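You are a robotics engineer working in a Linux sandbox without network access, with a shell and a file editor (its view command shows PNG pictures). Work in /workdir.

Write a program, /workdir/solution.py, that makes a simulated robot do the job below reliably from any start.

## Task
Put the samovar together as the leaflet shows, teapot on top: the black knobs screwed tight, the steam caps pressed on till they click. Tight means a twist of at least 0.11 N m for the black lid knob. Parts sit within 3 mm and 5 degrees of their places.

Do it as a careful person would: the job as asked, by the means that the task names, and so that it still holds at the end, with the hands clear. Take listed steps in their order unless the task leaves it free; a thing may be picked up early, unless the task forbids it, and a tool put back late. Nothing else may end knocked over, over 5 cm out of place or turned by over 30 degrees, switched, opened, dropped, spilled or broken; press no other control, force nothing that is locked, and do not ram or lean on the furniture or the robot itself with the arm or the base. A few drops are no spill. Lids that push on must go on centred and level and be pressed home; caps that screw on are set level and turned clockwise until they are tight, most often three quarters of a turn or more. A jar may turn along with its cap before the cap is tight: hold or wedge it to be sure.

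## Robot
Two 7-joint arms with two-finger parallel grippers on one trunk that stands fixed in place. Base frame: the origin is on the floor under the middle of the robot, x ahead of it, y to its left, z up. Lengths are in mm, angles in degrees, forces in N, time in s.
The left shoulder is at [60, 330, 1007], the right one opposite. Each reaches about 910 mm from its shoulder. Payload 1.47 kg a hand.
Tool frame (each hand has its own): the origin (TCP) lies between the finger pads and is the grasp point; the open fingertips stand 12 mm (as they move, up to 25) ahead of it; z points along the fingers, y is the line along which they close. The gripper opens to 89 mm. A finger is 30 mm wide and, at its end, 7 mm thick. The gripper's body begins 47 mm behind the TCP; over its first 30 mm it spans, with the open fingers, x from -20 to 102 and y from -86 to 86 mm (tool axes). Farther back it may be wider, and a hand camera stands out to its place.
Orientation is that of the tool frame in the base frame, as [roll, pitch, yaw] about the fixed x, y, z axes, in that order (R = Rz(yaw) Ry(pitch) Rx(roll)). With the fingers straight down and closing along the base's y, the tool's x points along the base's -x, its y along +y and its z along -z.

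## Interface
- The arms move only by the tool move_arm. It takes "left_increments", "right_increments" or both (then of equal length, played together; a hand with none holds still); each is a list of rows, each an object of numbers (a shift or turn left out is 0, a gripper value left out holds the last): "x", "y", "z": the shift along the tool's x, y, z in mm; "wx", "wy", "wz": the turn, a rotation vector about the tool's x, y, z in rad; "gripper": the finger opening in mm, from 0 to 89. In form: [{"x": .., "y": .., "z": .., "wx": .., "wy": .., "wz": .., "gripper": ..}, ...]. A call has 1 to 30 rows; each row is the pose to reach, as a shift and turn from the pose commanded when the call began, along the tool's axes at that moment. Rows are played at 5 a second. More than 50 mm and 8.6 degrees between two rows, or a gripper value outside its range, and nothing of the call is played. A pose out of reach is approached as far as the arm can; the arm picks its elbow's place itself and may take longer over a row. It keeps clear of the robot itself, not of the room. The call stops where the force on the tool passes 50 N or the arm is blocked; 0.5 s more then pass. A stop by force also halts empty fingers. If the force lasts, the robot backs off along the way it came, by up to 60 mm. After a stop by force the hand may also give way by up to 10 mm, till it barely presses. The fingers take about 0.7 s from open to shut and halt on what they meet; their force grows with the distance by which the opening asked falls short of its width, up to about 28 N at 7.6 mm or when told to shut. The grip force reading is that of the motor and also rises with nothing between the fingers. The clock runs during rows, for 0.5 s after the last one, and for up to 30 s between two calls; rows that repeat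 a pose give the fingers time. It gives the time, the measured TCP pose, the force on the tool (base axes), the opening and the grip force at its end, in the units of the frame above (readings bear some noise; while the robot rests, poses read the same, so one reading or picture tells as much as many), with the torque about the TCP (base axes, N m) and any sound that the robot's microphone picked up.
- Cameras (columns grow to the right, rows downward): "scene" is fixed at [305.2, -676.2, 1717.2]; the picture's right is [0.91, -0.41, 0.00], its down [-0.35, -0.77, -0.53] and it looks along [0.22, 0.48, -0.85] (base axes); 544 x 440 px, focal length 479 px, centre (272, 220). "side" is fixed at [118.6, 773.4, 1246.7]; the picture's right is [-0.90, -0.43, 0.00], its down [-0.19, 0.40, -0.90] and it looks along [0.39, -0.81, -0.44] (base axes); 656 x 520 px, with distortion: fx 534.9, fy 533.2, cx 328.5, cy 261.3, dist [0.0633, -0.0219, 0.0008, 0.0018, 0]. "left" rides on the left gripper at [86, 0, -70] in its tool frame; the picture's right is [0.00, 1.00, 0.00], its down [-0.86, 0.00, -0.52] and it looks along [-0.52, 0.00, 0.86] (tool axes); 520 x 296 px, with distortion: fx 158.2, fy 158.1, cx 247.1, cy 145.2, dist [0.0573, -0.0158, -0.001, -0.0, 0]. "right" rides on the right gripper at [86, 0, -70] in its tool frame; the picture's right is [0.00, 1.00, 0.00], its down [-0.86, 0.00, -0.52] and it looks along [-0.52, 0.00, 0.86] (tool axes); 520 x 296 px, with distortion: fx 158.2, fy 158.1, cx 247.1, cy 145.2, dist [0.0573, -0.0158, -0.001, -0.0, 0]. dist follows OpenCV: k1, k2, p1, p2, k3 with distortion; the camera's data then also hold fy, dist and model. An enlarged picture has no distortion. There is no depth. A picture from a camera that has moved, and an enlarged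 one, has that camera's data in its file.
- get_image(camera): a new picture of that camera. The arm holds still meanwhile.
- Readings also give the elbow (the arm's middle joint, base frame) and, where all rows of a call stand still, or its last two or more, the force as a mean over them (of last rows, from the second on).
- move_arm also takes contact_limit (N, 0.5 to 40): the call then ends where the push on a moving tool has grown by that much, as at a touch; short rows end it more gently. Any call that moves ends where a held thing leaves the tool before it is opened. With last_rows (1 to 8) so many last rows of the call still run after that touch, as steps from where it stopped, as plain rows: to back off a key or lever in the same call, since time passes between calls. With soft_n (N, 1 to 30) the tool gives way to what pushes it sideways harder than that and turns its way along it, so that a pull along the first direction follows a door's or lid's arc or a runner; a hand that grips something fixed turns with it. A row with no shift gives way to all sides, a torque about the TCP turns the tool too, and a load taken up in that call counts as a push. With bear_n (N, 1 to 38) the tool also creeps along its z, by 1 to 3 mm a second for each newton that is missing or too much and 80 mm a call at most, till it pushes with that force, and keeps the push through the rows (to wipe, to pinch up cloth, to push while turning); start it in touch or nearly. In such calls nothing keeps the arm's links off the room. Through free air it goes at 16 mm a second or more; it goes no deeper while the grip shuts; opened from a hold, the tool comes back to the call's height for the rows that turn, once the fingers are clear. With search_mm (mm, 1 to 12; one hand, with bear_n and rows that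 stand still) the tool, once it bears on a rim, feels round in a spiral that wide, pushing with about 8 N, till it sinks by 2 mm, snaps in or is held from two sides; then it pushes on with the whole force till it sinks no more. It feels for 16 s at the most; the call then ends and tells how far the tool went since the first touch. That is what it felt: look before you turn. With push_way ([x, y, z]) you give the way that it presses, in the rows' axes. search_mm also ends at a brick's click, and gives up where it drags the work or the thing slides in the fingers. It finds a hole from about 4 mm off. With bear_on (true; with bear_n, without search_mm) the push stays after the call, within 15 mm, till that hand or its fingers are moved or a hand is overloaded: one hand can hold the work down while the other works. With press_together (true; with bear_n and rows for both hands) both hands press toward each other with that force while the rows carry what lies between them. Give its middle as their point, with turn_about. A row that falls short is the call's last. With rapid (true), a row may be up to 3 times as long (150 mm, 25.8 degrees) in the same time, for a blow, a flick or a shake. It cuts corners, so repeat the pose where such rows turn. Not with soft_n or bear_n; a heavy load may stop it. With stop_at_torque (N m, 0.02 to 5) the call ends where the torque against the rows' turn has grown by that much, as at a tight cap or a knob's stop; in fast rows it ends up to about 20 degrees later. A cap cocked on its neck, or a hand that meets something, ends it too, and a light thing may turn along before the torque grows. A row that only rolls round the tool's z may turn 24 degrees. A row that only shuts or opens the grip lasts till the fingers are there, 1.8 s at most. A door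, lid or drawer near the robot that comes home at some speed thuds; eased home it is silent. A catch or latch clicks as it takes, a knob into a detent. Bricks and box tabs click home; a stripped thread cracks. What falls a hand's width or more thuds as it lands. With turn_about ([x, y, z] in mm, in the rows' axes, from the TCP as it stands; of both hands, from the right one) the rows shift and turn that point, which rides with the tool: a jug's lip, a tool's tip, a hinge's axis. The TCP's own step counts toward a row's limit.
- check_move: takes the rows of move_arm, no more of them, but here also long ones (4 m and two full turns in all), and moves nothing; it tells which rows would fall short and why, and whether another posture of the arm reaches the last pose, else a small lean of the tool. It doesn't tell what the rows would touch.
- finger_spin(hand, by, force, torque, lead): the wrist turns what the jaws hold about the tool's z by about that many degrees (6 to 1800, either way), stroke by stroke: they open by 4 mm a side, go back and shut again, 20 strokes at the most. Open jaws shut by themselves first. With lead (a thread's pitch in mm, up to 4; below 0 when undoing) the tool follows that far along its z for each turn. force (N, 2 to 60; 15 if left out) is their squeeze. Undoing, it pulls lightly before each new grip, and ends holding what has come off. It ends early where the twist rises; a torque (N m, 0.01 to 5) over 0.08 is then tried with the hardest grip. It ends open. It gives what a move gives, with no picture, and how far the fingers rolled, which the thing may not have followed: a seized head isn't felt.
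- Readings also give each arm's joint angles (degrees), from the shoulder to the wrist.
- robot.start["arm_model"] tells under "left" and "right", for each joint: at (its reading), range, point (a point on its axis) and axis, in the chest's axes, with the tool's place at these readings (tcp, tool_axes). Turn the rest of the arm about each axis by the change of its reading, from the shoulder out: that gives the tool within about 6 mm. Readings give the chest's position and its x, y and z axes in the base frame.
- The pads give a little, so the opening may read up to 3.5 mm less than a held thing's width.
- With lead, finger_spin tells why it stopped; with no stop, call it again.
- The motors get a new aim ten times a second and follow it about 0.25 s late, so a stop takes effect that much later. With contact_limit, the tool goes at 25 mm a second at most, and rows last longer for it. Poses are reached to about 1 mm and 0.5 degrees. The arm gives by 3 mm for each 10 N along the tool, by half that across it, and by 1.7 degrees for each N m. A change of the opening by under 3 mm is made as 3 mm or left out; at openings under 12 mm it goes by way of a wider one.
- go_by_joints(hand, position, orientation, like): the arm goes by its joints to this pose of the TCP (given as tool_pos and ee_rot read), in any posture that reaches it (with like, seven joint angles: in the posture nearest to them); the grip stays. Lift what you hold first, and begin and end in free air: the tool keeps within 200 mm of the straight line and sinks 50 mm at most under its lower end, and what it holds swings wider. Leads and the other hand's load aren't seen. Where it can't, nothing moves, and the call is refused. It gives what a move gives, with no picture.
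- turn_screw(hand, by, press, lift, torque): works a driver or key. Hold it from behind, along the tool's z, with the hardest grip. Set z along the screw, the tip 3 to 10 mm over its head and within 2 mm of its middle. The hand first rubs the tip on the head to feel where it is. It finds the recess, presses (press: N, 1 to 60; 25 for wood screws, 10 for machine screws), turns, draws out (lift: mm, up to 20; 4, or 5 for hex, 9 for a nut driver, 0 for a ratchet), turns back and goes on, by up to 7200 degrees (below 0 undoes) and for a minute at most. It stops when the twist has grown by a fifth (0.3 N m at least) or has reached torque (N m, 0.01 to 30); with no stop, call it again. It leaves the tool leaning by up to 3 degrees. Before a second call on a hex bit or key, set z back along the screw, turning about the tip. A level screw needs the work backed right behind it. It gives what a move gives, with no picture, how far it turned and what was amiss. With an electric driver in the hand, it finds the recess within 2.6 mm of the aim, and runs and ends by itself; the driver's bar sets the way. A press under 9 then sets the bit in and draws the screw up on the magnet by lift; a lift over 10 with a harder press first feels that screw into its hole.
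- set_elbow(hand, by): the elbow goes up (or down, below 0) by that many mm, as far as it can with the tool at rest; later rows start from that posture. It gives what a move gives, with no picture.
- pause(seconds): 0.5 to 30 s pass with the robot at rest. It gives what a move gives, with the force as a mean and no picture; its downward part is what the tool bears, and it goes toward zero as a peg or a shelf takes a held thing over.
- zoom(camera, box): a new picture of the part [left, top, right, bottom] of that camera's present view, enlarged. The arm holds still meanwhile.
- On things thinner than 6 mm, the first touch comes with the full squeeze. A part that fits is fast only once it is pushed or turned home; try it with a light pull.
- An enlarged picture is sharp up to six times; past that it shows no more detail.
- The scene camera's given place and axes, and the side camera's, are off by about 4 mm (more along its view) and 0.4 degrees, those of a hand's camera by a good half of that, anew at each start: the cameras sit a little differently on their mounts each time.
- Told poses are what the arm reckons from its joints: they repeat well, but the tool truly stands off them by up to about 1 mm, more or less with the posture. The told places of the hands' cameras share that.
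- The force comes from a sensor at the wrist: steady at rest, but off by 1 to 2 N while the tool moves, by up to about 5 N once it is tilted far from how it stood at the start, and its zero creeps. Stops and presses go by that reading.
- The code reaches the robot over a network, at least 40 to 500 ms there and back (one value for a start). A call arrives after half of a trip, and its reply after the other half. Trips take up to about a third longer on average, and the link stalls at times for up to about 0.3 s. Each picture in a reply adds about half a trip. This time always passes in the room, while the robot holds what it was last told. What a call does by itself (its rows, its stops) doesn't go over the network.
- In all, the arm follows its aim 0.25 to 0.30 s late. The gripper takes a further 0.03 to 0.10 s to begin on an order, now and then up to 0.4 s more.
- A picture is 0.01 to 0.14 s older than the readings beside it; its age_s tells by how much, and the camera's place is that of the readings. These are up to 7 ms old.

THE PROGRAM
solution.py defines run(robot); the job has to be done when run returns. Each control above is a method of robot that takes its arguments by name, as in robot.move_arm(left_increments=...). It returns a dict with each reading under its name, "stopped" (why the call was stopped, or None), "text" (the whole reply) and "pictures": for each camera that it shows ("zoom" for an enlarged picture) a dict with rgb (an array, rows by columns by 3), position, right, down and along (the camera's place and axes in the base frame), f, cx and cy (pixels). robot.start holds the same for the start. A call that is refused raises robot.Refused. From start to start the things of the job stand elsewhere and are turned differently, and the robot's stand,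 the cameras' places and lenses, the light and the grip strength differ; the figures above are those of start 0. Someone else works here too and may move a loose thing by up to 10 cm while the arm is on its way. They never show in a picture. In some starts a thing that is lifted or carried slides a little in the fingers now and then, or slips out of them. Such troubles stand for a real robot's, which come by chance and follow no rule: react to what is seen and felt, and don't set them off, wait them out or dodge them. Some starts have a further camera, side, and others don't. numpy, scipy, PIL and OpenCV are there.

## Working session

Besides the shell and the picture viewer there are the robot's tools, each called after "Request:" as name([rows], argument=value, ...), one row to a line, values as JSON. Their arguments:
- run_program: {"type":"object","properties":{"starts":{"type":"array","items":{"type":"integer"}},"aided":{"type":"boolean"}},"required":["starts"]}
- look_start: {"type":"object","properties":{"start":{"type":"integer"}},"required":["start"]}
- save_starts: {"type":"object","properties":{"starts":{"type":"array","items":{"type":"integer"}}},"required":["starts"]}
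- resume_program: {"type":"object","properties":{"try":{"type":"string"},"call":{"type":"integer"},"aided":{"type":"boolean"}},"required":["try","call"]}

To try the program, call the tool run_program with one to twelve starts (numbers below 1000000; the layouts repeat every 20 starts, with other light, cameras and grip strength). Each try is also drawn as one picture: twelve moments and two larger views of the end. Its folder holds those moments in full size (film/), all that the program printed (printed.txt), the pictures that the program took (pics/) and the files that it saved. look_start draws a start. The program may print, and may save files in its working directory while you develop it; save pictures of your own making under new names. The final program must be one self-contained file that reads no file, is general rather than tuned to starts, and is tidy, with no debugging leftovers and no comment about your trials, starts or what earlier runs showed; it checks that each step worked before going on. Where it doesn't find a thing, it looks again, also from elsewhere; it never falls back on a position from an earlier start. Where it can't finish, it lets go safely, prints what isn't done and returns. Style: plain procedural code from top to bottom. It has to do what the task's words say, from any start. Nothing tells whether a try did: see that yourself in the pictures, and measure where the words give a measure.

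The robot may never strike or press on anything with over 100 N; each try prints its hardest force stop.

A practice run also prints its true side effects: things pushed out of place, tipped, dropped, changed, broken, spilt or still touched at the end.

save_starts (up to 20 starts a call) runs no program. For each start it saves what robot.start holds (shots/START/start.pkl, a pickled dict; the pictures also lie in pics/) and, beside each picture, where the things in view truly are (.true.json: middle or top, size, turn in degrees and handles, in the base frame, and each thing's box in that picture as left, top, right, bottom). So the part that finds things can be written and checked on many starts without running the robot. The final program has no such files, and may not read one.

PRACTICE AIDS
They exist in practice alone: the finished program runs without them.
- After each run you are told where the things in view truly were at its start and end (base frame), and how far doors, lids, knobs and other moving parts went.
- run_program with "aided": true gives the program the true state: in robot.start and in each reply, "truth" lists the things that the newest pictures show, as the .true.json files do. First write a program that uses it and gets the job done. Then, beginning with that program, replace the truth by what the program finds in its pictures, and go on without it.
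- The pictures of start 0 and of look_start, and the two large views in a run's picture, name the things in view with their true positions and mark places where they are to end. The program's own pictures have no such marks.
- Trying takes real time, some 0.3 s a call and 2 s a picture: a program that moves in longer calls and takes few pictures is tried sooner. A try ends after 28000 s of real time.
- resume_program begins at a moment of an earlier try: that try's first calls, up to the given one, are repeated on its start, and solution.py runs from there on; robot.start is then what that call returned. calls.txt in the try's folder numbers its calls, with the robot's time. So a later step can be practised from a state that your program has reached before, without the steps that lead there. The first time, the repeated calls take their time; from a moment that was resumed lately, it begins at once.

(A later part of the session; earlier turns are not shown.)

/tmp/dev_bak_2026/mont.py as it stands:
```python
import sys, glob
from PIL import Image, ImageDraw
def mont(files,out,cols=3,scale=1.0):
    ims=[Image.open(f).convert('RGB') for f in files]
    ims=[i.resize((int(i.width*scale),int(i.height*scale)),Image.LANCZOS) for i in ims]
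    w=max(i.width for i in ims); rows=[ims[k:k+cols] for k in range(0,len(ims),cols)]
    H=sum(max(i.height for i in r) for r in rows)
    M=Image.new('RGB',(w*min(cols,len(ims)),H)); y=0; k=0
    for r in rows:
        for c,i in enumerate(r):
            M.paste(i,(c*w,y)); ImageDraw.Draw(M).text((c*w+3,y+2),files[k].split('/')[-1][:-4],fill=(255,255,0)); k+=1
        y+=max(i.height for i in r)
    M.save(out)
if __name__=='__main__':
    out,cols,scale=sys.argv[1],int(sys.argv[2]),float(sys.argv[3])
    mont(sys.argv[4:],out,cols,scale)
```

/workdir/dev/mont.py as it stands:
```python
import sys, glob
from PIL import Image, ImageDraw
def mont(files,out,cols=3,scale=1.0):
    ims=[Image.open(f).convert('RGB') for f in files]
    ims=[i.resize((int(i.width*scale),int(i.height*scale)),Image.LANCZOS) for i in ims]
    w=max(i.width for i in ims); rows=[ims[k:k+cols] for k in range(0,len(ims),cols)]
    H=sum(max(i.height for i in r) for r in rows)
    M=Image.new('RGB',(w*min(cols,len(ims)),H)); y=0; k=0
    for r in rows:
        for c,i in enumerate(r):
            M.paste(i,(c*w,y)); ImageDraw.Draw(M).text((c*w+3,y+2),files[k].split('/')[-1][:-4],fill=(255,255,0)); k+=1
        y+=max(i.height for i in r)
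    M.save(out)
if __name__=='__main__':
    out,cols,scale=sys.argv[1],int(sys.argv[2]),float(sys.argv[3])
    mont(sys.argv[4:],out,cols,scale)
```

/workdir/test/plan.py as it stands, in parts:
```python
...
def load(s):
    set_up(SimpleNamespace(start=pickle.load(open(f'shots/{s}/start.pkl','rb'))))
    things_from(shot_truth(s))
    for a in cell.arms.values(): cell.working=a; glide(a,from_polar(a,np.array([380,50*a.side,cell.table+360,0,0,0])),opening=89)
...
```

```bash
cd /workdir && cat dev/h_work.py dev/i_fasten.py dev/y_job.py
```

```text
# ---------------------------------------------------------------- taking and putting

NUDGES = ((0, 0), (0, 0), (0, 1), (0, -1), (1, 0), (-1, 0), (1.4, 1.4), (-1.4, -1.4), (1.4, -1.4), (-1.4, 1.4))


def spin_freedom(thing):
    return 0 if SYMMETRY[thing.name] == ROUND and lean(thing.pose) < 10 else 4


def locate(arm, thing):
    """Look closely at a thing that is about to be taken and correct its pose. Tells whether it was there."""
    view = look_at(arm, place(thing.pose, CLOUDS[thing.name]), 16)
    freedom = (2, 2, 4, 2, 2) if thing.seated else (6, 6, 0.3, 0, 0)
    pose, share = fit(view, SHAPES[thing.name], thing.pose, (*freedom, spin_freedom(thing)), screens(arm, thing), 14)
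    there = share > (0.55 if thing.seated else 0.45)
    if there:
        thing.pose = pose
    return there


def check_hold(arm):
    """See how the load sits between the fingers. Tells whether it could be made out there."""
    name, pose = arm.load.name, arm.pose @ arm.hold
    view = look_at(arm, place(pose, CLOUDS[name]), 12)
    about = arm.pose @ shift(*place(arm.hold, arm.grip.contact))
    best, best_share = pose, 0.38
    for swing, reach in ((0, 9), (0, 0), (8, 9), (-8, 9), (18, 9), (-18, 9)):
        guess = about @ turn(y=swing) @ inverse(about) @ pose
        found, share = fit(view, SHAPES[name], guess, (2, 0.5, 2, 0.7, 4, 2), screens(arm, arm.load), reach, about)
        if share > best_share:
            best, best_share = found, share
        if share > 0.58:
            break
    arm.hold = inverse(arm.pose) @ best
    return best is not pose


def take(move):
    """Go to a thing and close the fingers on it."""
    def miss(reason):
        arm.shunned.append(arm.aim)
        thing.missing, thing.seated = True, False
        raise Trouble(reason)

    arm, thing, grip = move.arm, move.thing, move.grip
    thing.pose, arm.grip = move.end if thing.seated else move.start, grip
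    if wound(arm):
        park(arm)
    travel(arm, thing.pose @ grip.over, grip.wide)
    if not locate(arm, thing):
        miss("it is not where it was")
    arm.way_out = [thing.pose @ grip.near, thing.pose @ grip.over]
    glide(arm, *arm.way_out[::-1])
    if play(arm, [thing.pose @ grip.pose] * 2, contact_limit=3)["stopped"]:
        miss("the fingers met something")
    fingers(arm, 0)
    if not grip.least < arm.opening < grip.width + 3:
        miss("the fingers did not close on it")
    arm.hold, arm.shut = inverse(arm.pose) @ thing.pose, arm.opening
    arm.hold[1, 3] -= place(arm.hold, grip.contact)[1]


def lift(arm, thing, tool):
    arm.load, thing.seated, arm.way_out = thing, False, [tool]
    glide(arm, tool)
    check_hold(arm)


def let_go(arm):
    """Open the fingers and draw the hand back."""
    if arm.load:
        arm.load.pose, arm.load = arm.pose @ arm.hold, None
    arm.way_out = [backed(arm.aim, length(arm.grip.near[:3, 3] - arm.grip.pose[:3, 3]) + 25)]
    fingers(arm, arm.grip.slack)
    glide(arm, *arm.way_out)


def set_down(arm, pose):
    """Put the load on the table."""
    thing = arm.load
    travel(arm, raised(pose, LIFT) @ inverse(arm.hold))
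    if check_hold(arm):
        glide(arm, raised(pose, 15) @ inverse(arm.hold))
    play(arm, [raised(pose, -8) @ inverse(arm.hold)], 5, contact_limit=2)
    let_go(arm)
    upright = shift(*thing.pose[:3, 3]) @ turn(z=bearing(thing.pose[:3, 0]))
    thing.pose = resting(thing.name, upright if lean(thing.pose) < 20 else thing.pose)


def sight(arm, goal):
    """Look at the parts that are to take the load and correct their poses. Gives the correction."""
    guides = [thing for thing in cell.things if thing.fitted and thing.name in goal.guides]
    about = shift(*goal.mouth)
    solids = [item for thing in guides for item in posed(SHAPES[thing.name], inverse(about) @ thing.pose)]
    view = look_at(arm, place(about, ring(goal.span, 0, 10)), 6)
    spin = 3 if "lid" in goal.guides else 1 if goal.name == "pan" else 0
    poses = [about @ turn(z=angle) for angle in ((0, -2.5, 2.5, -5) if spin > 1 else (0,))]
    pose, share = best_fit(view, solids, poses, (2, 2, 0.6, 0, 0, spin), screens(arm, *guides), 5)
    if share < 0.35:
        raise Trouble("the samovar is not where it was")
    drift = pose @ inverse(about)
    for thing in cell.things:
        if thing.fitted and (thing.name in goal.guides or "boiler" in goal.guides):
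            thing.pose = raised(drift @ thing.pose, goal.mouth[2] - pose[2, 3])
    goal.mouth = np.r_[pose[:2, 3], goal.mouth[2]]
    return drift


def inward(goal, seat):
    """A small shift from a seat toward the chimney's axis, so that the play of stacked parts does not add up."""
    if not goal.play:
        return np.zeros(2)
    offset = np.mean([fitted(name).pose[:2, 3] for name in ("tube", "lid", "crown")], axis=0) - seat[:2, 3]
    return offset * min(0.6, goal.play / max(length(offset), 1e-6))


def slide_home(arm, goal, seat):
    """Line the load up before its seat and slide it in; where it catches, look again and try a little to the side.
    Gives the seat as it was seen."""
    def tool(distance, aside=(0, 0)):
        across = np.column_stack([AHEAD, np.cross(goal.way, AHEAD)]) @ (aside + inward(goal, seat))
        return shift(*across) @ drawn_out(goal, seat, distance) @ inverse(arm.hold)

    def shortfall():
        return ((arm.pose @ arm.hold)[:3, 3] - seat[:3, 3]) @ goal.way

    height, cell.heard = seat[2, 3], ""
    travel(arm, peeking(goal, tool(goal.entry + 15)))
    for nudge in NUDGES:
        seat = sight(arm, goal) @ raised(seat, height - seat[2, 3])
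        if goal.peek:
            glide(arm, tool(goal.entry + 15))
        if not check_hold(arm):
            raise Trouble("it is not in the fingers as it should be")
        arm.way_out = [tool(goal.entry + 15, nudge)]
        glide(arm, tool(goal.entry + 8, nudge), tool(goal.entry + 3, nudge))
        for force in (4, 8):
            play(arm, [tool(-goal.beyond, nudge)], 8, contact_limit=force)
            if arm.opening < 3:
                raise Trouble("it left the fingers")
            if not -1.5 < shortfall() < goal.near:
                check_hold(arm)
            if shortfall() < goal.near or "snap" in cell.heard:
                return seat
            if shortfall() > goal.entry - 4:
                break
        clear = drawn_out(goal, arm.aim, goal.entry + 15 - shortfall())
        glide(arm, clear, peeking(goal, clear))
    raise Trouble("it does not slide home")


def seen_pose(arm, thing):
    """How a part that has been let go sits in its seat."""
    view = look_at(arm, place(thing.pose, CLOUDS[thing.name]))
    freedom = (2, 2, 1.5, 1, 1, spin_freedom(thing))
    pose, share = fit(view, SHAPES[thing.name], thing.pose, freedom, screens(arm, thing), 5)
    if share < 0.4:
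        raise Trouble("it is not to be seen in its seat")
    return pose


def inspect(arm, thing):
    error = difference(thing.pose, seen_pose(arm, thing))
    if length(error[:2]) > 3.5 or abs(error[2]) > 2.5 or length(error[3:]) > 4:
        raise Trouble("it does not sit right")
    thing.pose = moved(thing.pose, error * [1, 1, 0, 0, 0, 1])


# ---------------------------------------------------------------- screwing and pressing

TIGHT = 0.16
PITCH = 1.0


def swing_room(arm, point, sense):
    """How far the hand can swing round a knob one way before the fingers get near the chimney."""
    cloud = np.vstack([place(thing.pose, surface(SHAPES[thing.name], 2)) for thing in others() if thing.fitted])
    near = cloud[np.linalg.norm(cloud - point, axis=1) < 110]
    balls = np.column_stack([near, np.zeros(len(near))])
    for angle in range(4, 68, 4):
        poses = [raised(swung(arm.aim, point, sense * angle), height) for height in (0, -3)]
        if any(strain(arm, pose) == np.inf or arm_gap(arm, pose, opening, balls) < 2
               for pose in poses for opening in (arm.grip.width, arm.grip.slack)):
            break
    return sense * (angle - 4)


def screw_tight(arm):
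    """Turn the knob in the fingers clockwise, stroke by stroke, until the wrist feels that it is tight."""
    def stroke(start, end, press):
        angles = np.linspace(start, end, int(abs(end - start) / 8) + 2)[1:]
        depths = press + (turned + (start - angles).clip(0)) * PITCH / 360
        return [swung(raised(middle, -depth), point, each) for each, depth in zip(angles, depths)]

    def twist():
        return arm.torque[2] + np.cross(arm.pose[:3, 3] - point, arm.force)[2] / 1000

    middle, point = arm.pose, (arm.pose @ arm.hold)[:3, 3]
    first, last = swing_room(arm, point, 1), swing_room(arm, point, -1)
    angle, turned, careful, unloaded = 0.0, 0.0, 0, twist()
    while turned < 1500 and first - last > 10:
        if angle - last < 2:
            fingers(arm, arm.grip.slack)
            glide(arm, *stroke(angle, first, 0))
            angle, unloaded = first, twist()
            fingers(arm, 0)
            if abs(arm.opening - arm.grip.width) > 4:
                raise Trouble("it left the fingers")
        if careful > 0:
            play(arm, stroke(angle, angle - 3, 0) * 2)
            careful -= 1
        elif play(arm, stroke(angle, last, 0.4), stop_at_torque=0.06)["stopped"]:
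            careful = 3
        now = difference(middle, arm.pose)[5]
        angle, turned = now, turned + angle - now
        if twist() - unloaded >= TIGHT:
            return
        if twist() - unloaded > 0.05:
            careful = 3
    raise Trouble("it does not get tight")


def square_lid(arm, goal):
    """Tightening a knob turns the lid a little: lead it back by that knob."""
    lid = fitted("lid")
    for _ in range(4):
        fingers(arm, arm.grip.slack)
        sight(arm, goal)
        angle = np.clip(wrap(bearing(cell.boiler.pose[:3, 0]) - bearing(lid.pose[:3, 0]), 180), -6, 6)
        if abs(angle) < 1.2:
            return
        back = swung(np.eye(4), lid.pose[:3, 3], angle)
        fingers(arm, 0)
        play(arm, [back @ arm.aim] * 3, contact_limit=10)
        for thing in cell.things:
            if thing.fitted and thing.name in goal.guides:
                thing.pose = back @ thing.pose


def fasten_knob(arm, knob, goal):
    screw_tight(arm)
    knob.fitted = True
    try:
        square_lid(arm, goal)
    finally:
        knob.fitted = False


def fasten_cap(arm, cap, goal):
    """Press the cap in the fingers until it clicks; failing that, press it with the shut fingertips."""
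    for depth in (9, 14):
        if "snap" not in cell.heard:
            play(arm, [raised(cap.pose, -depth) @ inverse(arm.hold)], 1.5, contact_limit=24)
            play(arm, [raised(arm.pose, 1)])
    if "snap" not in cell.heard:
        let_go(arm)
        top = place(cap.pose, (0, 0, HEIGHTS["cap"]))
        touch = shift(*top - place(arm.aim, (0, 0, fingertip(0)))) @ arm.aim
        glide(arm, raised(touch, 16), opening=0)
        play(arm, [raised(touch, -12)], 2, contact_limit=26)
        glide(arm, raised(touch, 8))
    if "snap" not in cell.heard and seen_pose(arm, cap)[2, 3] > cap.pose[2, 3] + 1.5:
        raise Trouble("it does not click")


def fasten_pan(arm, pan, goal):
    """The boiler gives way easily: let the pan settle, see how far it really is in, and push it on."""
    for _ in range(4):
        fingers(arm, arm.grip.slack)
        sight(arm, goal)
        pan.pose = goal_of(goal.step).pose
        short = (seen_pose(arm, pan)[:3, 3] - pan.pose[:3, 3]) @ goal.way
        if short < 1:
            return
        fingers(arm, 0)
        play(arm, [drawn_out(goal, arm.aim, -short - 1.5)] * 2, contact_limit=5)


# ---------------------------------------------------------------- the job

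def step(name, host, seat, entry, guides, mouth, span, side=None, way=UP, peek=0, near=4, beyond=6, play=0,
         fasten=None):
    """A step of the leaflet: a part goes on its host. Places and directions are in the host's frame.

    seat, entry, way: where it ends, how far it slides to get there, and the way back out
    guides, mouth, span: the parts that lead it in, and where and how widely to look at those
    side, peek: the side for the camera, and how far to move on to see past the part
    near, beyond, play: how near to its seat it has to get, how far past that to aim, how far it may be set aside
    fasten: what makes it fast there
    """
    return SimpleNamespace(**locals())


ON_LID, CHIMNEY = ("lid", "knob", "cap"), ("tube", "basket")
LEAFLET = [
    step("plug", "boiler", TAP_AT @ shift(z=75.6) @ turn(z=90), 24, ("boiler",), (-108, 0, 95), 30, side=180),
    step("pan", "boiler", shift(0, -34.4, 13.2) @ turn(z=-90), 84, ("boiler",), (0, -53, 22), 40, way=(0, -1, 0),
         near=8, beyond=1, fasten=fasten_pan),
    step("tube", "boiler", shift(z=70), 105, ("boiler",), (0, 0, 140), 50),
    step("basket", "tube", shift(z=45), 100, ("tube",), (0, 0, 145), 30),
    step("lid", "boiler", shift(z=168), 59, CHIMNEY, (0, 0, 227), 28, peek=75, near=3),
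    *[step("knob", "lid", stud @ shift(z=10.5), 11, ON_LID, (0, 0, 15), 66, bearing(stud[:2, 3]), near=7,
           fasten=fasten_knob) for stud in STUDS],
    *[step("cap", "lid", vent @ shift(z=10.5), 9, ON_LID, (0, 0, 15), 66, bearing(vent[:2, 3]), near=7,
           fasten=fasten_cap) for vent in VENTS],
    step("crown", "lid", shift(z=30), 29, CHIMNEY, (0, 0, 55), 28, peek=35),
    step("teapot", "crown", shift(z=36) @ turn(z=90), 14, ("crown",), (0, 0, 45), 45, play=0.8),
    step("strainer", "teapot", shift(z=29), 34, ("teapot",), (0, 0, 55), 42, play=0.9),
    step("teapot lid", "strainer", shift(z=37), 7, ("teapot", "strainer"), (0, 0, 35), 42, near=3.5,
         play=0.5),
]
# The order in which things are looked for: those that are easy to tell apart come first.
THINGS = ("leaflet", "boiler", "lid", "teapot", "tube", "crown", "pan", "basket", "strainer", "teapot lid", "ring",
          "plug", "knob", "knob", "cap", "cap")
MISHAPS = 6


def loose(name):
    """A part of that name that is still to be fitted; upright ones first."""
    parts = [thing for thing in accounted() if thing.name == name and not thing.fitted]
    if not parts:
        raise Trouble("it is not to be found")
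    return min(parts, key=lambda thing: lean(thing.pose) > 10)


def goal_of(task):
    """A step in the base frame."""
    host = fitted(task.host).pose
    goal = SimpleNamespace(step=task, **vars(task))
    goal.pose, goal.mouth, goal.way = host @ task.seat, place(host, task.mouth), host[:3, :3] @ task.way
    if task.name == "lid":
        goal.pose[:2, 3] = goal.mouth[:2] = fitted("tube").pose[:2, 3]
    if task.name == "teapot":
        goal.pose[:3, :3] = (cell.boiler.pose @ task.seat)[:3, :3]
    if task.side is not None:
        goal.side = task.side + bearing(host[:3, 0])
    return goal


def relay(move):
    """Take a part from one place on the table to another."""
    arm, thing = move.arm, move.thing
    take(move)
    lift(arm, thing, thing.pose @ move.grip.away)
    set_down(arm, move.end)
    if lean(move.start) > 10:
        examine(thing, True)


def mount_part(move):
    """Put a part in its seat, fasten it and check it. One that is there already is turned, fastened or seated anew."""
    arm, thing, goal = move.arm, move.thing, move.goal
    take(move)
    if not thing.seated and length(difference(thing.pose, move.end)[:3]) < 4:
        play(arm, [move.end @ inverse(arm.hold)] * 2, contact_limit=8)
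    elif not (thing.seated and goal.fasten):
        lift(arm, thing, drawn_out(goal, arm.aim, goal.entry + 15) if thing.seated else thing.pose @ move.grip.away)
        seat = slide_home(arm, goal, move.end)
        move.end = raised(seat, move.end[2, 3] - seat[2, 3])
    thing.pose, thing.seated, arm.load, arm.way_out = move.end, True, None, [backed(arm.aim, 40)]
    if goal.fasten:
        goal.fasten(arm, thing, goal)
    let_go(arm)
    inspect(arm, thing)
    thing.fitted = True


def lower(arm):
    """Lower what the fingers have caught until it touches something, and let it go there."""
    play(arm, [raised(arm.pose, cell.table - arm.pose[2, 3])], 8, contact_limit=3)
    fingers(arm, arm.opening + 8)
    arm.way_out = None
    play(arm, [backed(arm.aim, 60)], contact_limit=12)


def free_hand(move):
    """Back the working hand out of where it is, put back what it still holds, and park it."""
    arm = cell.working
    if arm is None:
        return
    order("pause", seconds=1)
    if arm.load and not max(arm.shut - 5, 3) < arm.opening < arm.shut + 5:
        if arm.opening > 3:
            lower(arm)
        arm.load.missing, arm.load, cell.fell = True, None, True
    if arm.way_out:
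        if not arm.load and 3 < arm.opening < arm.grip.slack - 2:
            fingers(arm, arm.grip.slack)
        if play(arm, arm.way_out, contact_limit=12)["stopped"] and arm.load:
            arm.load.seated = True
            let_go(arm)
    if arm.load:
        set_down(arm, move.start)
    park(arm)


def recover(move):
    """After a mishap see where everything is now. A part that is nowhere on the table may be in its seat."""
    free_hand(move)
    if not (move and move.thing.seated):
        search()
    if move and move.thing.missing and move.goal.host:
        move.thing.missing, move.thing.seated = False, True


def do_step(task):
    """Bring a part to its place, through whatever goes wrong on the way. Tells whether it got there."""
    move, mishaps, upset = None, 0, False
    for _ in range(3 * MISHAPS):
        try:
            if upset:
                recover(move)
                upset = False
            if not (move and move.thing.seated):
                move = next_move(loose(task.name), goal_of(task))
            if move.goal.host:
                mount_part(move)
                return True
            relay(move)
        except Trouble as trouble:
            print(f"Trouble with the {PARTS[task.name].title}: {trouble}")
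            mishaps, upset = mishaps + 1, True
            if mishaps > MISHAPS:
                break
    give_up(move)
    return False


def check_plug():
    """What falls may hit the tap plug. If that has been turned out of true, it no longer counts as fitted."""
    arm, plug, cell.fell = cell.working, cell.plug, False
    cloud = place(plug.pose, CLOUDS["plug"])
    if overlook(arm, cloud.mean(0), 200, 0):
        poses = [plug.pose @ turn(z=angle) for angle in range(0, 180, 15)]
        pose, share = best_fit(look_at(arm, cloud), SHAPES["plug"], poses, (2, 2, 1.5, 1, 1, 6), screens(arm, plug), 5)
        if share > 0.5 and abs(wrap(difference(goal_of(LEAFLET[0]).pose, pose)[5], 180)) > 5:
            plug.pose, plug.fitted, plug.seated = pose, False, False


def give_up(move):
    """Put down what is held, if need be right where it is."""
    arm = cell.working
    if not succeeds(lambda: free_hand(move), 1) and arm.load:
        succeeds(lambda: lower(arm), 1)
        arm.load = None


def set_up(robot):
    start = robot.start
    cell.robot, cell.working, cell.table, cell.heard, cell.fell = robot, None, TABLE_HEIGHT, "", False
    cell.things = [SimpleNamespace(name=name, pose=None, missing=True, seated=False, fitted=name == "boiler")
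                   for name in THINGS]
    cell.leaflet, cell.boiler, cell.plug = (cell.things[THINGS.index(name)] for name in ("leaflet", "boiler", "plug"))
    cell.arms = {hand: SimpleNamespace(hand=hand, side=side, load=None, way_out=None, shunned=[])
                 for hand, side in (("left", 1), ("right", -1))}
    note(start)
    for hand, arm in cell.arms.items():
        arm.shoulder = np.array(start["chest position"]) + start["arm_model"][hand]["point"][0]
        arm.aim, arm.lens = arm.pose, start["pictures"][hand]
        arm.mount = inverse(arm.pose) @ camera_pose(arm.lens)


def succeeds(action, times):
    """Try something up to so many times. Tells whether it worked."""
    for _ in range(times):
        try:
            action()
            return True
        except Trouble as trouble:
            print(f"Trouble: {trouble}")
    return False


def assemble(robot):
    set_up(robot)
    left = list(LEAFLET)
    if succeeds(get_bearings, 3):
        while left and do_step(left[0]):
            left.pop(0)
            if cell.fell and succeeds(check_plug, 1) and not cell.plug.fitted:
                left.insert(0, LEAFLET[0])
    succeeds(lambda: cell.working and park(cell.working), 2)
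    if left:
        print("Not done: " + ", ".join(PARTS[task.name].title for task in left))
    else:
        print("Done: the samovar is put together.")
```

```bash
cd /workdir && cat dev/hooks.py dev/tools.py dev/load.py test/m7.py test/m9.py show.sh; cat /tmp/sub.py /tmp/j.py; ls runs
```

```text
# ---- development hooks
import os,builtins
LOG=open('log.txt','w',buffering=1)
def print(*a):
    builtins.print(*a,file=LOG)
    if str(a[0]).startswith(('ERROR','Not done','Trouble','Done')): builtins.print(str(a[0])[:110],*a[1:])
DEV=SimpleNamespace(joints=[],n=0,calls=0,views=[],truth=[],label='')
STD={'stopped','text','pictures','truth','time_s','chest position','chest axes'}
class Proxy:
    def __init__(s,r): s.r=r; s.start=r.start; s.Refused=r.Refused
    def __getattr__(s,name):
        f=getattr(s.r,name)
        def g(**kw):
            r=f(**kw); DEV.calls+=1; DEV.last=r
            if r.get('truth') is not None and name in('zoom','get_image'): DEV.truth=r['truth']
            if 'left_tool_pos' in r:
                h='left' if 'left_increments' in kw or kw.get('hand')=='left' else 'right' if 'right_increments' in kw or kw.get('hand')=='right' else (cell.working.hand if cell.working else 'left')
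                DEV.joints.append((DEV.calls,name,h,r[h+'_tool_pos'],r[h+'_ee_rot'],r[h+'_joint angles'],r[h+'_elbow'],r['time_s']))
                rows=kw.get(h+'_increments',[]); opt={k:v for k,v in kw.items() if 'incr' not in k}
                extra={k:v for k,v in r.items() if k not in STD and not k.startswith(('head pan','left_','right_','left j','right j','stopped in'))}
                if name!='zoom' and set(opt)-{'stop_at_torque'} or r['stopped'] or extra or name!='move_arm' and name!='zoom':
                    print(f"    #{DEV.calls} t{r['time_s']:.0f} {name} {h} n{len(rows)} {opt} p{r[h+'_tool_pos']} F{r.get(h+'_mean force',r[h+'_contact_force'])} T{r[h+'_torque']} o{r[h+'_opening']} g{r[h+'_grip_force']}",(r['stopped'] or '').split('; the commanded')[0].replace('the force on the tool changed by as much as was asked','touch')[:200],extra or '')
            return r
        return g
_fit=fit; _bf=best_fit
def strip(view): return {k:v for k,v in view.items() if k not in('slopes','edge maps','kinds','arm')}|{'hand name':view['arm'].hand,'tint':view['arm'].tint}
def log_fit(who,view,solids,pose,p,share,screens):
    DEV.n+=1; d=difference(pose,p)
    print(f"  fit{DEV.n} #{DEV.calls} {who} {DEV.label} share {share:.2f} d{d} -> {desc(p)}")
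    overlay(view,[(solids,p,screens)],1,f"{DEV.n} {who} {DEV.label} {share:.2f}").save(f'fit{DEV.n:03d}.jpg',quality=88)
    DEV.views.append((DEV.n,who,DEV.label,strip(view),pose,p,cell.working.pose if cell.working else None))
def fit(view,solids,pose,freedom,screens=(),search=0.0,about=None):
    p,share=_fit(view,solids,pose,freedom,screens,search,about)
    who=sys._getframe(1).f_code.co_name
    if who not in('fit_mount','<listcomp>','<genexpr>'): log_fit(who,view,solids,pose,p,share,screens)
    return p,share
def best_fit(view,solids,poses,*a):
    p,share=_bf(view,solids,poses,*a); log_fit(sys._getframe(1).f_code.co_name,view,solids,poses[0],p,share,a[1]); return p,share
_lf=look_for
def look_for(thing,views,fallen=False):
    t=time.time(); _lf(thing,views,fallen); print('  look_for',thing.name,len(views),fallen,'NONE' if thing.missing else desc(thing.pose)+' L%.0f'%lean(thing.pose),'%.0fs'%(time.time()-t))
    if len(views)<3 and views:
        DEV.n+=1; sheet([overlay(v,[] if thing.missing else [(SHAPES[thing.name],thing.pose)],1,f'{DEV.n} examine') for v in views],f'fit{DEV.n:03d}.jpg')
        DEV.views.append((DEV.n,'examine',thing.name,[strip(v) for v in views],thing.pose,[(t.name,t.pose) for t in accounted(thing)],cell.top))
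_ts=take_stock
def take_stock(views,fallen):
    before=[(t.name,t.pose,t.missing,t.fitted,t.seated) for t in cell.things]
    _ts(views,fallen); DEV.n+=1; print(f'  stock{DEV.n} #{DEV.calls} missing',[t.name for t in cell.things if t.missing])
    sheet([overlay(v,[(SHAPES[t.name],t.pose) for t in accounted()],1) for v in views[-8:]],f'fit{DEV.n:03d}.jpg',1570)
    DEV.views.append((DEV.n,'stock',fallen,[strip(v) for v in views],before,cell.top,None))
_take=take
def take(move):
    DEV.label=move.thing.name; print('STEP',move.thing.name,'final' if move.goal.host else 'relay','seated'*move.thing.seated,move.arm.hand,desc(move.start@move.grip.pose),desc(move.end@move.grip.pose),move.arm.joints.round(),'real %.0f'%(time.time()-DEV.t0))
    _take(move)
_ds=do_step
def do_step(task):
    i=[t is task for t in LEAFLET].index(True); save_state(i); r=_ds(task); show_truth(task.name); return r
_rec=recover
def recover(move):
    print('  recover #%d'%DEV.calls); _rec(move)
_st=screw_tight
def screw_tight(arm):
    n=DEV.calls; _st(arm); print('  tight after',DEV.calls-n,'calls',arm.torque,arm.force)
def save_state(tag):
    st={k:v for k,v in vars(cell).items() if k!='robot'}
    pickle.dump((st,DEV.calls),open(f'state_{tag}.pkl','wb')); print(f'  == state {tag} at call {DEV.calls}')
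def load_state(robot,path):
    st,DEV.calls=pickle.load(open(path,'rb')); vars(cell).update(st); cell.robot=robot; cell.heard=''; note(robot.start)
def show_truth(*names):
    for t in DEV.truth:
        if NAMES.get(t['name']) in names: print('     truth',NAMES[t['name']],t['centre'],'yaw',t['yaw'],'tilt',t['tilt'],t['foot_top_z'])
_fm=fit_mount
def fit_mount(views,boiler):
    m,p,s=_fm(views,boiler); print('  fit_mount',len(views),'views share %.2f'%s,difference(np.eye(4),m),desc(p))
    DEV.views.append((0,'mount','',[strip(view) for view in views],m,p,None))
    return m,p,s
import os, pickle, glob, json, time, sys
from PIL import Image, ImageDraw
np.set_printoptions(precision=2, suppress=True, linewidth=170)
DEBUG=0
def as_view(c):
    v=dict(c); T=np.eye(4); T[:3,:3]=np.column_stack([c['right'],c['down'],c['along']]); T[:3,3]=c['position']; v['camera']=T; return v
def overlay(view,items,scale=2,label='',gamma=.7):
    im=(255*(view['rgb']/255.)**gamma).astype(np.uint8)
    I=Image.fromarray(im).resize((int(im.shape[1]*scale),int(im.shape[0]*scale)),Image.BICUBIC); D=ImageDraw.Draw(I)
    for it in items:
        solids,pose=it[:2]; scr=it[2] if len(it)>2 else ()
        pts,px,n=edges_in_view(view,solids,pose,scr)
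        if not len(pts): continue
        o,w=match_edges(view,px,n,2.5)
        for p,oo,ww in zip((px+.5)*scale,o,w):
            D.ellipse([p[0]-.8,p[1]-.8,p[0]+.8,p[1]+.8],fill=(0,255,0) if abs(oo)<1.3 and ww>.5 else (255,0,0))
    D.text((3,2),label,fill=(255,255,0))
    return I
def sheet(ims,out='/workdir/pics/m.png',W=2000):
    x=y=h=0; pos=[]
    for i in ims:
        if x+i.width>W: x=0;y+=h;h=0
        pos.append((x,y)); x+=i.width+2; h=max(h,i.height+2)
    M=Image.new('RGB',(min(W,max(p[0]+i.width for p,i in zip(pos,ims))),y+h))
    for i,p in zip(ims,pos): M.paste(i,p)
    M.save(out)
NAMES={'ash pan':'pan','samovar tap plug':'plug','copper fire tube':'tube','charcoal basket':'basket','brass samovar lid':'lid','brass teapot crown':'crown','green teapot':'teapot','tea strainer':'strainer','green teapot lid':'teapot lid','black lid knob':'knob','copper steam cap':'cap','brass samovar boiler':'boiler','samovar leaflet':'leaflet'}
def rzmap(views,poses,solids,rr,zz,ppm=8,screens=()):
    """edge response of circles (r, z), over the views"""
    r=np.arange(rr[0],rr[1],1/ppm*2); z=np.arange(zz[1],zz[0],-1/ppm*2)
    R,Z=np.meshgrid(r,z); tot=np.zeros(R.shape); cnt=np.zeros(R.shape)
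    for v,T in zip(views,poses):
        for a in np.linspace(0,2*np.pi,40,endpoint=False):
            P=np.stack([R*np.cos(a),R*np.sin(a),Z],-1); px=project(v,place(T,P))[0]
            w=project(v,place(T,P+[-np.sin(a)*.2,np.cos(a)*.2,0]))[0]-px; n=w[...,::-1]*[1,-1]/np.linalg.norm(w,axis=-1,keepdims=True)
            s=edge_strength(v,px,n); ok=in_picture(v,px,2)
            tot+=ok*s/(s+12); cnt+=ok
    M=tot/np.maximum(cnt,cnt.max()*.5)
    pk=(M==ndimage.maximum_filter(M,7))&(M>M.max()*.45)
    peaks=sorted([(round(M[i,j],2),round(R[i,j],2),round(Z[i,j],2)) for i,j in zip(*np.nonzero(pk))],reverse=True)[:12]
    im=cv2.applyColorMap((255*M/M.max()).astype(np.uint8),cv2.COLORMAP_INFERNO)[...,::-1]
    I=Image.fromarray(cv2.resize(im,None,fx=2,fy=2)); D=ImageDraw.Draw(I,'RGBA')
    for a in range(int(rr[0])//10*10,int(rr[1]),10): x=(a-rr[0])*ppm; D.line([x,0,x,I.height],fill=(255,255,255,40)); D.text((x+1,I.height-12),str(a))
    for a in range(int(zz[0])//10*10,int(zz[1]),10): y=(zz[1]-a)*ppm; D.line([0,y,I.width,y],fill=(255,255,255,40)); D.text((1,y),str(a))
    for s in solids:
        if s['depth'] is None and np.allclose(s['at'][:2,3],0) and s['at'][2,2]>.99:
            D.polygon([((a-rr[0])*ppm+1,(zz[1]-b)*ppm+1) for a,b in s['outline']],outline=(0,255,255,160))
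    return I,[tuple(map(float,p)) for p in peaks]
YAW0={'lid':270,'teapot':180,'boiler':90}
def truth_pose(t):
    k=NAMES[t['name']]; yaw=t['yaw']+YAW0.get(k,0)
    if k=='boiler': return shift(t['centre'][0],t['centre'][1],t['foot_top_z'][0])@turn(z=yaw)@shift(36.7)
    if k=='leaflet': return shift(*t['centre'][:2],740)@turn(z=t['yaw']+90)@shift(-96.5)
    return shift(t['centre'][0],t['centre'][1],t['foot_top_z'][0])@turn(z=yaw)
def shot_truth(s):
    T={}
    for f in sorted(glob.glob(f'/workdir/shots/{s}/pics/*.true.json')):
        for t in json.load(open(f))['things']: T[(t['name'],tuple(t['centre']))]=t
    return list(T.values())
def things_from(truths):
    cell.things=[SimpleNamespace(name=NAMES[t['name']],pose=truth_pose(t),missing=False,seated=False,fitted='boiler' in t['name']) for t in truths if t['name'] in NAMES]
    cell.boiler=[t for t in cell.things if t.name=='boiler'][0]
    if not any(t.name=='leaflet' for t in cell.things): cell.things.append(SimpleNamespace(name='leaflet',pose=cell.boiler.pose@shift(100,-290),fitted=False,missing=False,seated=False))
    cell.things.append(SimpleNamespace(name='ring',pose=cell.boiler.pose@shift(-194,-140),fitted=False,missing=False,seated=False))
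    cell.top=cell.boiler.pose[:2,3]+np.array([(-270,-598),(317,597)])
def desc(T): return '[%.1f %.1f %.1f | az %.1f lean %.1f]'%(*T[:3,3],bearing(T[:3,0]),min(lean(T),180-lean(T)))
import glob as _g
for _f in sorted(_g.glob('/workdir/dev/[a-y]_*.py'))+['/workdir/dev/tools.py']:
    exec(compile(open(_f).read(),_f,'exec'),globals())
import traceback
FROM=None
def run(robot):
    robot=Proxy(robot); DEV.t0=time.time()
    try:
        if FROM:
            global get_bearings,set_up,LEAFLET
            load_state(robot,FROM[0]); get_bearings=lambda:None; set_up=lambda r:None; del LEAFLET[:FROM[1]]
        assemble(robot); print('real %.0f'%(time.time()-DEV.t0))
    except Exception as e: open('error.txt','w').write(traceback.format_exc()); print('ERROR',repr(e)[:200])
    pickle.dump(DEV.views,open('views.pkl','wb')); pickle.dump(DEV.joints,open('joints.pkl','wb'))
# drop test: lets some parts go in mid-carry, to exercise the recovery
import traceback
_sh=slide_home
def slide_home(arm,goal,seat):
    if DEV.drops.get(goal.name):
        DEV.drops[goal.name]-=1
        route=free_route(arm,peeking(goal,drawn_out(goal,seat,goal.entry+15)@inverse(arm.hold)),arm.opening)
        ok=[i for i,p in enumerate(route) if length((p@arm.hold)[:2,3]-cell.boiler.pose[:2,3])>125] or [0]
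        k=ok[int(DEV.rng.uniform(.3,1)*len(ok))]; arm.way_out=None
        if k>1: glide(arm,*route[:k-1])
        tip=lambda p: p@turn(y=DEV.tip)
        DEV.tip=DEV.rng.choice([-16,16]) if strain(arm,route[k]@turn(y=16))+strain(arm,route[k]@turn(y=-16))<60 and route[k][2,3]>cell.table+HEIGHTS[goal.name]+50 else 0
        glide(arm,tip(route[k])); print('  DROP',goal.name,desc(arm.pose@arm.hold))
        arm.load.missing,arm.load=True,None
        fingers(arm,89); fingers(arm,0)
        raise Trouble('test drop')
    return _sh(arm,goal,seat)
def run(robot):
    robot=Proxy(robot); DEV.t0=time.time()
    DEV.rng=np.random.default_rng(int(robot.start['pictures']['left']['rgb'].sum()))
    names=['plug','tube','basket','knob','cap','crown','strainer','teapot lid','teapot','lid','pan']
    DEV.drops={str(n):1 for n in DEV.rng.choice(names,5,replace=False,p=np.array([3,2,2,3,3,3,3,3,2,1,1])/26)}; print('drops',DEV.drops)
    try:
        assemble(robot); print('real %.0f'%(time.time()-DEV.t0))
    except Exception as e: open('error.txt','w').write(traceback.format_exc()); print('ERROR',repr(e)[:200])
    pickle.dump(DEV.views,open('views.pkl','wb')); pickle.dump(DEV.joints,open('joints.pkl','wb'))
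#!/bin/bash
# show.sh run [from-pattern [to-pattern]]
f=$(ls -d /workdir/runs/$1*)/log.txt
sed -n "/${2:-.}/,/${3:-NEVERMATCH}/p" $f | grep -v "move_arm.* {} p" | cut -c1-${W:-200}
def sub(f,a,b,n=1):
    s=open(f).read(); assert s.count(a)>=1,(f,a); open(f,'w').write(s.replace(a,b) if n==0 else s.replace(a,b,n))
def cut(f,a,b,new):
    "replace from a up to (not including) b"
    s=open(f).read(); i=s.index(a); j=s.index(b,i+1) if b else len(s); open(f,'w').write(s[:i]+new+s[j:])
import pickle,sys
J=pickle.load(open(sys.argv[1]+'/joints.pkl','rb'))
for j in J:
    if int(sys.argv[2])<=j[0]<=int(sys.argv[3]): print(j[0],j[1],j[2],j[3],j[4],j[5],j[6])
002_start0
003_start5
004_start3
005_start3
006_start1
006_start18
007_start2
008_start4
009_start4
010_start3
011_start12
012_start4
013_start4
014_start4
015_start4
016_start0
016_start1
016_start2
016_start3
016_start5
016_start6
016_start7
016_start8
017_start1
018_start20
018_start21
018_start22
018_start23
018_start24
018_start25
018_start26
018_start27
018_start29
018_start30
018_start31
018_start33
019_start41
019_start49
019_start53
020_start42
020_start43
020_start44
020_start45
020_start46
020_start47
020_start48
020_start50
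020_start51
020_start52
020_start54
020_start55
021_start54
022_start56
022_start57
022_start58
022_start59
022_start60
022_start61
022_start63
022_start66
023_start62
023_start64
023_start65
023_start67
023_start68
023_start69
023_start70
023_start71
023_start72
023_start73
023_start74
023_start75
024_start64
```

```bash
cd /workdir && ls runs/024_start64 runs/024_start64/pics | head -30; grep -n "leant" runs/*/log.txt | cut -c1-330 | head -20
```

```text
runs/024_start64:
calls.txt
film
film.png
pics
printed.txt
solution.py

runs/024_start64/pics:
133_scene.json
133_scene.png
134_side.json
134_side.png
135_left.json
135_left.png
136_right.json
136_right.png
runs/020_start46/log.txt:50:    #111 t279 move_arm right n1 {} p[545.0, -59.7, 780.7] F[0.07, -0.01, -0.54] T[0.08, 0.0, 0.03] o24.1 g0.0  {'the right forearm leant on something, up to 5 N': ''}
runs/020_start46/log.txt:51:    #112 t280 move_arm right n3 {} p[545.3, -100.9, 801.3] F[-0.2, 0.2, -0.4] T[0.03, -0.01, -0.01] o24.1 g0.0  {'the right forearm leant on something, up to 5 N': ''}
runs/023_start64/log.txt:44:    #101 t247 move_arm right n2 {'contact_limit': 3} p[545.1, -142.5, 767.6] F[1.3, 1.3, 0.4] T[-0.16, 0.06, 0.17] o31.9 g0.1  {'the right forearm leant on something, up to 7 N': ''}
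runs/023_start64/log.txt:46:    #105 t252 move_arm right n3 {} p[550.3, -110.3, 790.4] F[1.0, 1.4, -0.3] T[-0.21, 0.06, 0.14] o16.8 g27.8  {'the right forearm leant on something, up to 39 N': '', 'hardest press of base, trunk or arm so far': '39 N'}
runs/023_start64/log.txt:47:    #106 t253 move_arm right n2 {} p[551.0, -109.7, 790.2] F[1.2, 1.3, -0.7] T[-0.16, 0.08, 0.16] o16.8 g27.9 stopped in row 2 (right hand): the arm was blocked (forearm on something outside) {'the right forearm leant on something, up to 55 N': '', 'hardest press of base, trunk or arm so far': '54 N',
runs/023_start64/log.txt:50:    #107 t255 pause right n0 {'seconds': 1} p[551.1, -109.7, 790.2] F[1.4, 1.44, -0.43] T[-0.22, 0.07, 0.15] o16.8 g27.5  {'the right forearm leant on something, up to 6 N': '', 'hardest press of base, trunk or arm so far': '54 N', 'stops so far': 1}
runs/023_start64/log.txt:51:    #108 t256 move_arm right n3 {} p[544.6, -144.1, 810.8] F[1.5, 1.6, -0.6] T[-0.18, 0.09, 0.21] o16.8 g27.8  {'the right forearm leant on something, up to 6 N': '', 'hardest press of base, trunk or arm so far': '54 N', 'stops so far': 1}
```

```bash
cd /workdir && python dev/mont.py pics/m.png 2 1.5 runs/024_start64/pics/133_scene.png runs/024_start64/pics/134_side.png runs/024_start64/pics/135_left.png runs/024_start64/pics/136_right.png; python /tmp/j.py runs/023_start64 98 110; python /tmp/j.py runs/020_start46 108 114; python - <<'E'
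import pickle
s=pickle.load(open('/workdir/shots/0/start.pkl','rb'))
import pprint; pprint.pprint(s['arm_model']['right'],width=160)
E
```

```text
98 move_arm right [544.5, -161.6, 792.1] [179.7, -62.0, 90.3] [-72.0, 92.8, 74.0, 120.2, -39.6, 40.6, -75.7] [197.9, -592.0, 978.1]
100 move_arm right [544.6, -160.6, 777.1] [179.7, -62.0, 90.2] [-71.4, 93.8, 72.5, 119.4, -40.1, 39.9, -76.9] [200.0, -590.0, 972.0]
101 move_arm right [545.1, -142.5, 767.6] [179.7, -62.0, 90.2] [-68.8, 94.2, 71.2, 119.0, -41.0, 37.3, -76.2] [212.0, -582.9, 969.0]
102 move_arm right [545.0, -142.4, 767.9] [179.7, -62.0, 90.3] [-68.8, 94.2, 71.2, 119.0, -41.0, 37.3, -76.2] [212.0, -582.9, 969.0]
103 move_arm right [544.5, -142.1, 812.9] [179.7, -61.9, 90.2] [-70.2, 91.7, 75.9, 121.4, -40.2, 39.1, -72.0] [206.8, -588.1, 985.8]
105 move_arm right [550.3, -110.3, 790.4] [176.8, -62.3, 92.7] [-64.9, 93.4, 73.1, 119.5, -42.4, 33.8, -72.5] [229.1, -572.9, 974.9]
106 move_arm right [551.0, -109.7, 790.2] [176.8, -62.1, 92.8] [-64.6, 93.2, 73.1, 119.4, -42.2, 33.8, -72.6] [230.1, -572.1, 975.8]
107 pause right [551.1, -109.7, 790.2] [176.7, -62.1, 92.8] [-64.6, 93.2, 73.1, 119.4, -42.2, 33.8, -72.6] [230.1, -572.1, 975.8]
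108 move_arm right [544.6, -144.1, 810.8] [180.0, -62.3, 90.2] [-70.2, 91.7, 75.7, 121.0, -39.1, 39.4, -73.2] [207.1, -587.9, 986.0]
110 move_arm right [545.1, -141.8, 781.4] [179.5, -62.6, 90.7] [-69.2, 93.8, 72.6, 119.5, -40.2, 38.0, -75.9] [209.9, -583.9, 972.0]
108 move_arm right [545.0, -59.7, 780.8] [-180.0, -62.4, 90.2] [-54.6, 84.9, 68.6, 119.8, -27.4, 23.5, -79.3] [270.0, -541.0, 1014.1]
111 move_arm right [545.0, -59.7, 780.7] [-180.0, -62.4, 90.2] [-54.6, 84.9, 68.6, 119.8, -27.4, 23.5, -79.3] [270.0, -541.0, 1014.1]
112 move_arm right [545.3, -100.9, 801.3] [-179.9, -62.4, 90.1] [-61.6, 83.3, 71.1, 121.8, -26.2, 28.9, -80.4] [243.1, -563.9, 1023.9]
114 move_arm right [397.1, -565.3, 1040.3] [-169.8, -7.7, -22.5] [-154.6, 32.7, 126.2, 123.5, -16.3, 70.4, 1.1] [-41.1, -425.2, 1270.0]
{'at': [65.09, -38.5, -24.95, 117.08, -15.39, 98.38, -137.22],
 'axis': [[0.0, 0.0, 1.0],
          [-0.907, 0.4212, 0.0],
          [-0.2622, -0.5646, 0.7826],
          [-0.6833, 0.6813, 0.2626],
          [0.7261, 0.6718, 0.1462],
          [-0.6792, 0.734, 0.0001],
          [0.0004, 0.0004, -1.0]],
 'point': [[60.0, -330.0, 0.0],
           [60.0, -330.0, 0.0],
           [-16.8, -495.4, 229.3],
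           [19.0, -471.0, 258.9],
           [273.6, -263.4, 382.9],
           [273.6, -263.4, 382.9],
           [329.4, -211.7, 286.0]],
 'range': [[-175.0, 175.0], [-116.0, 118.0], [-175.0, 175.0], [-3.0, 181.0], [-175.0, 175.0], [-95.0, 178.0], [-175.0, 175.0]],
 'slides': [False, False, False, False, False, False, False],
 'tcp': [329.5, -211.7, 136.2],
 'tool_axes': [[-1.0, 0.0001, -0.0004], [0.0001, 1.0, 0.0004], [0.0004, 0.0004, -1.0]]}
```

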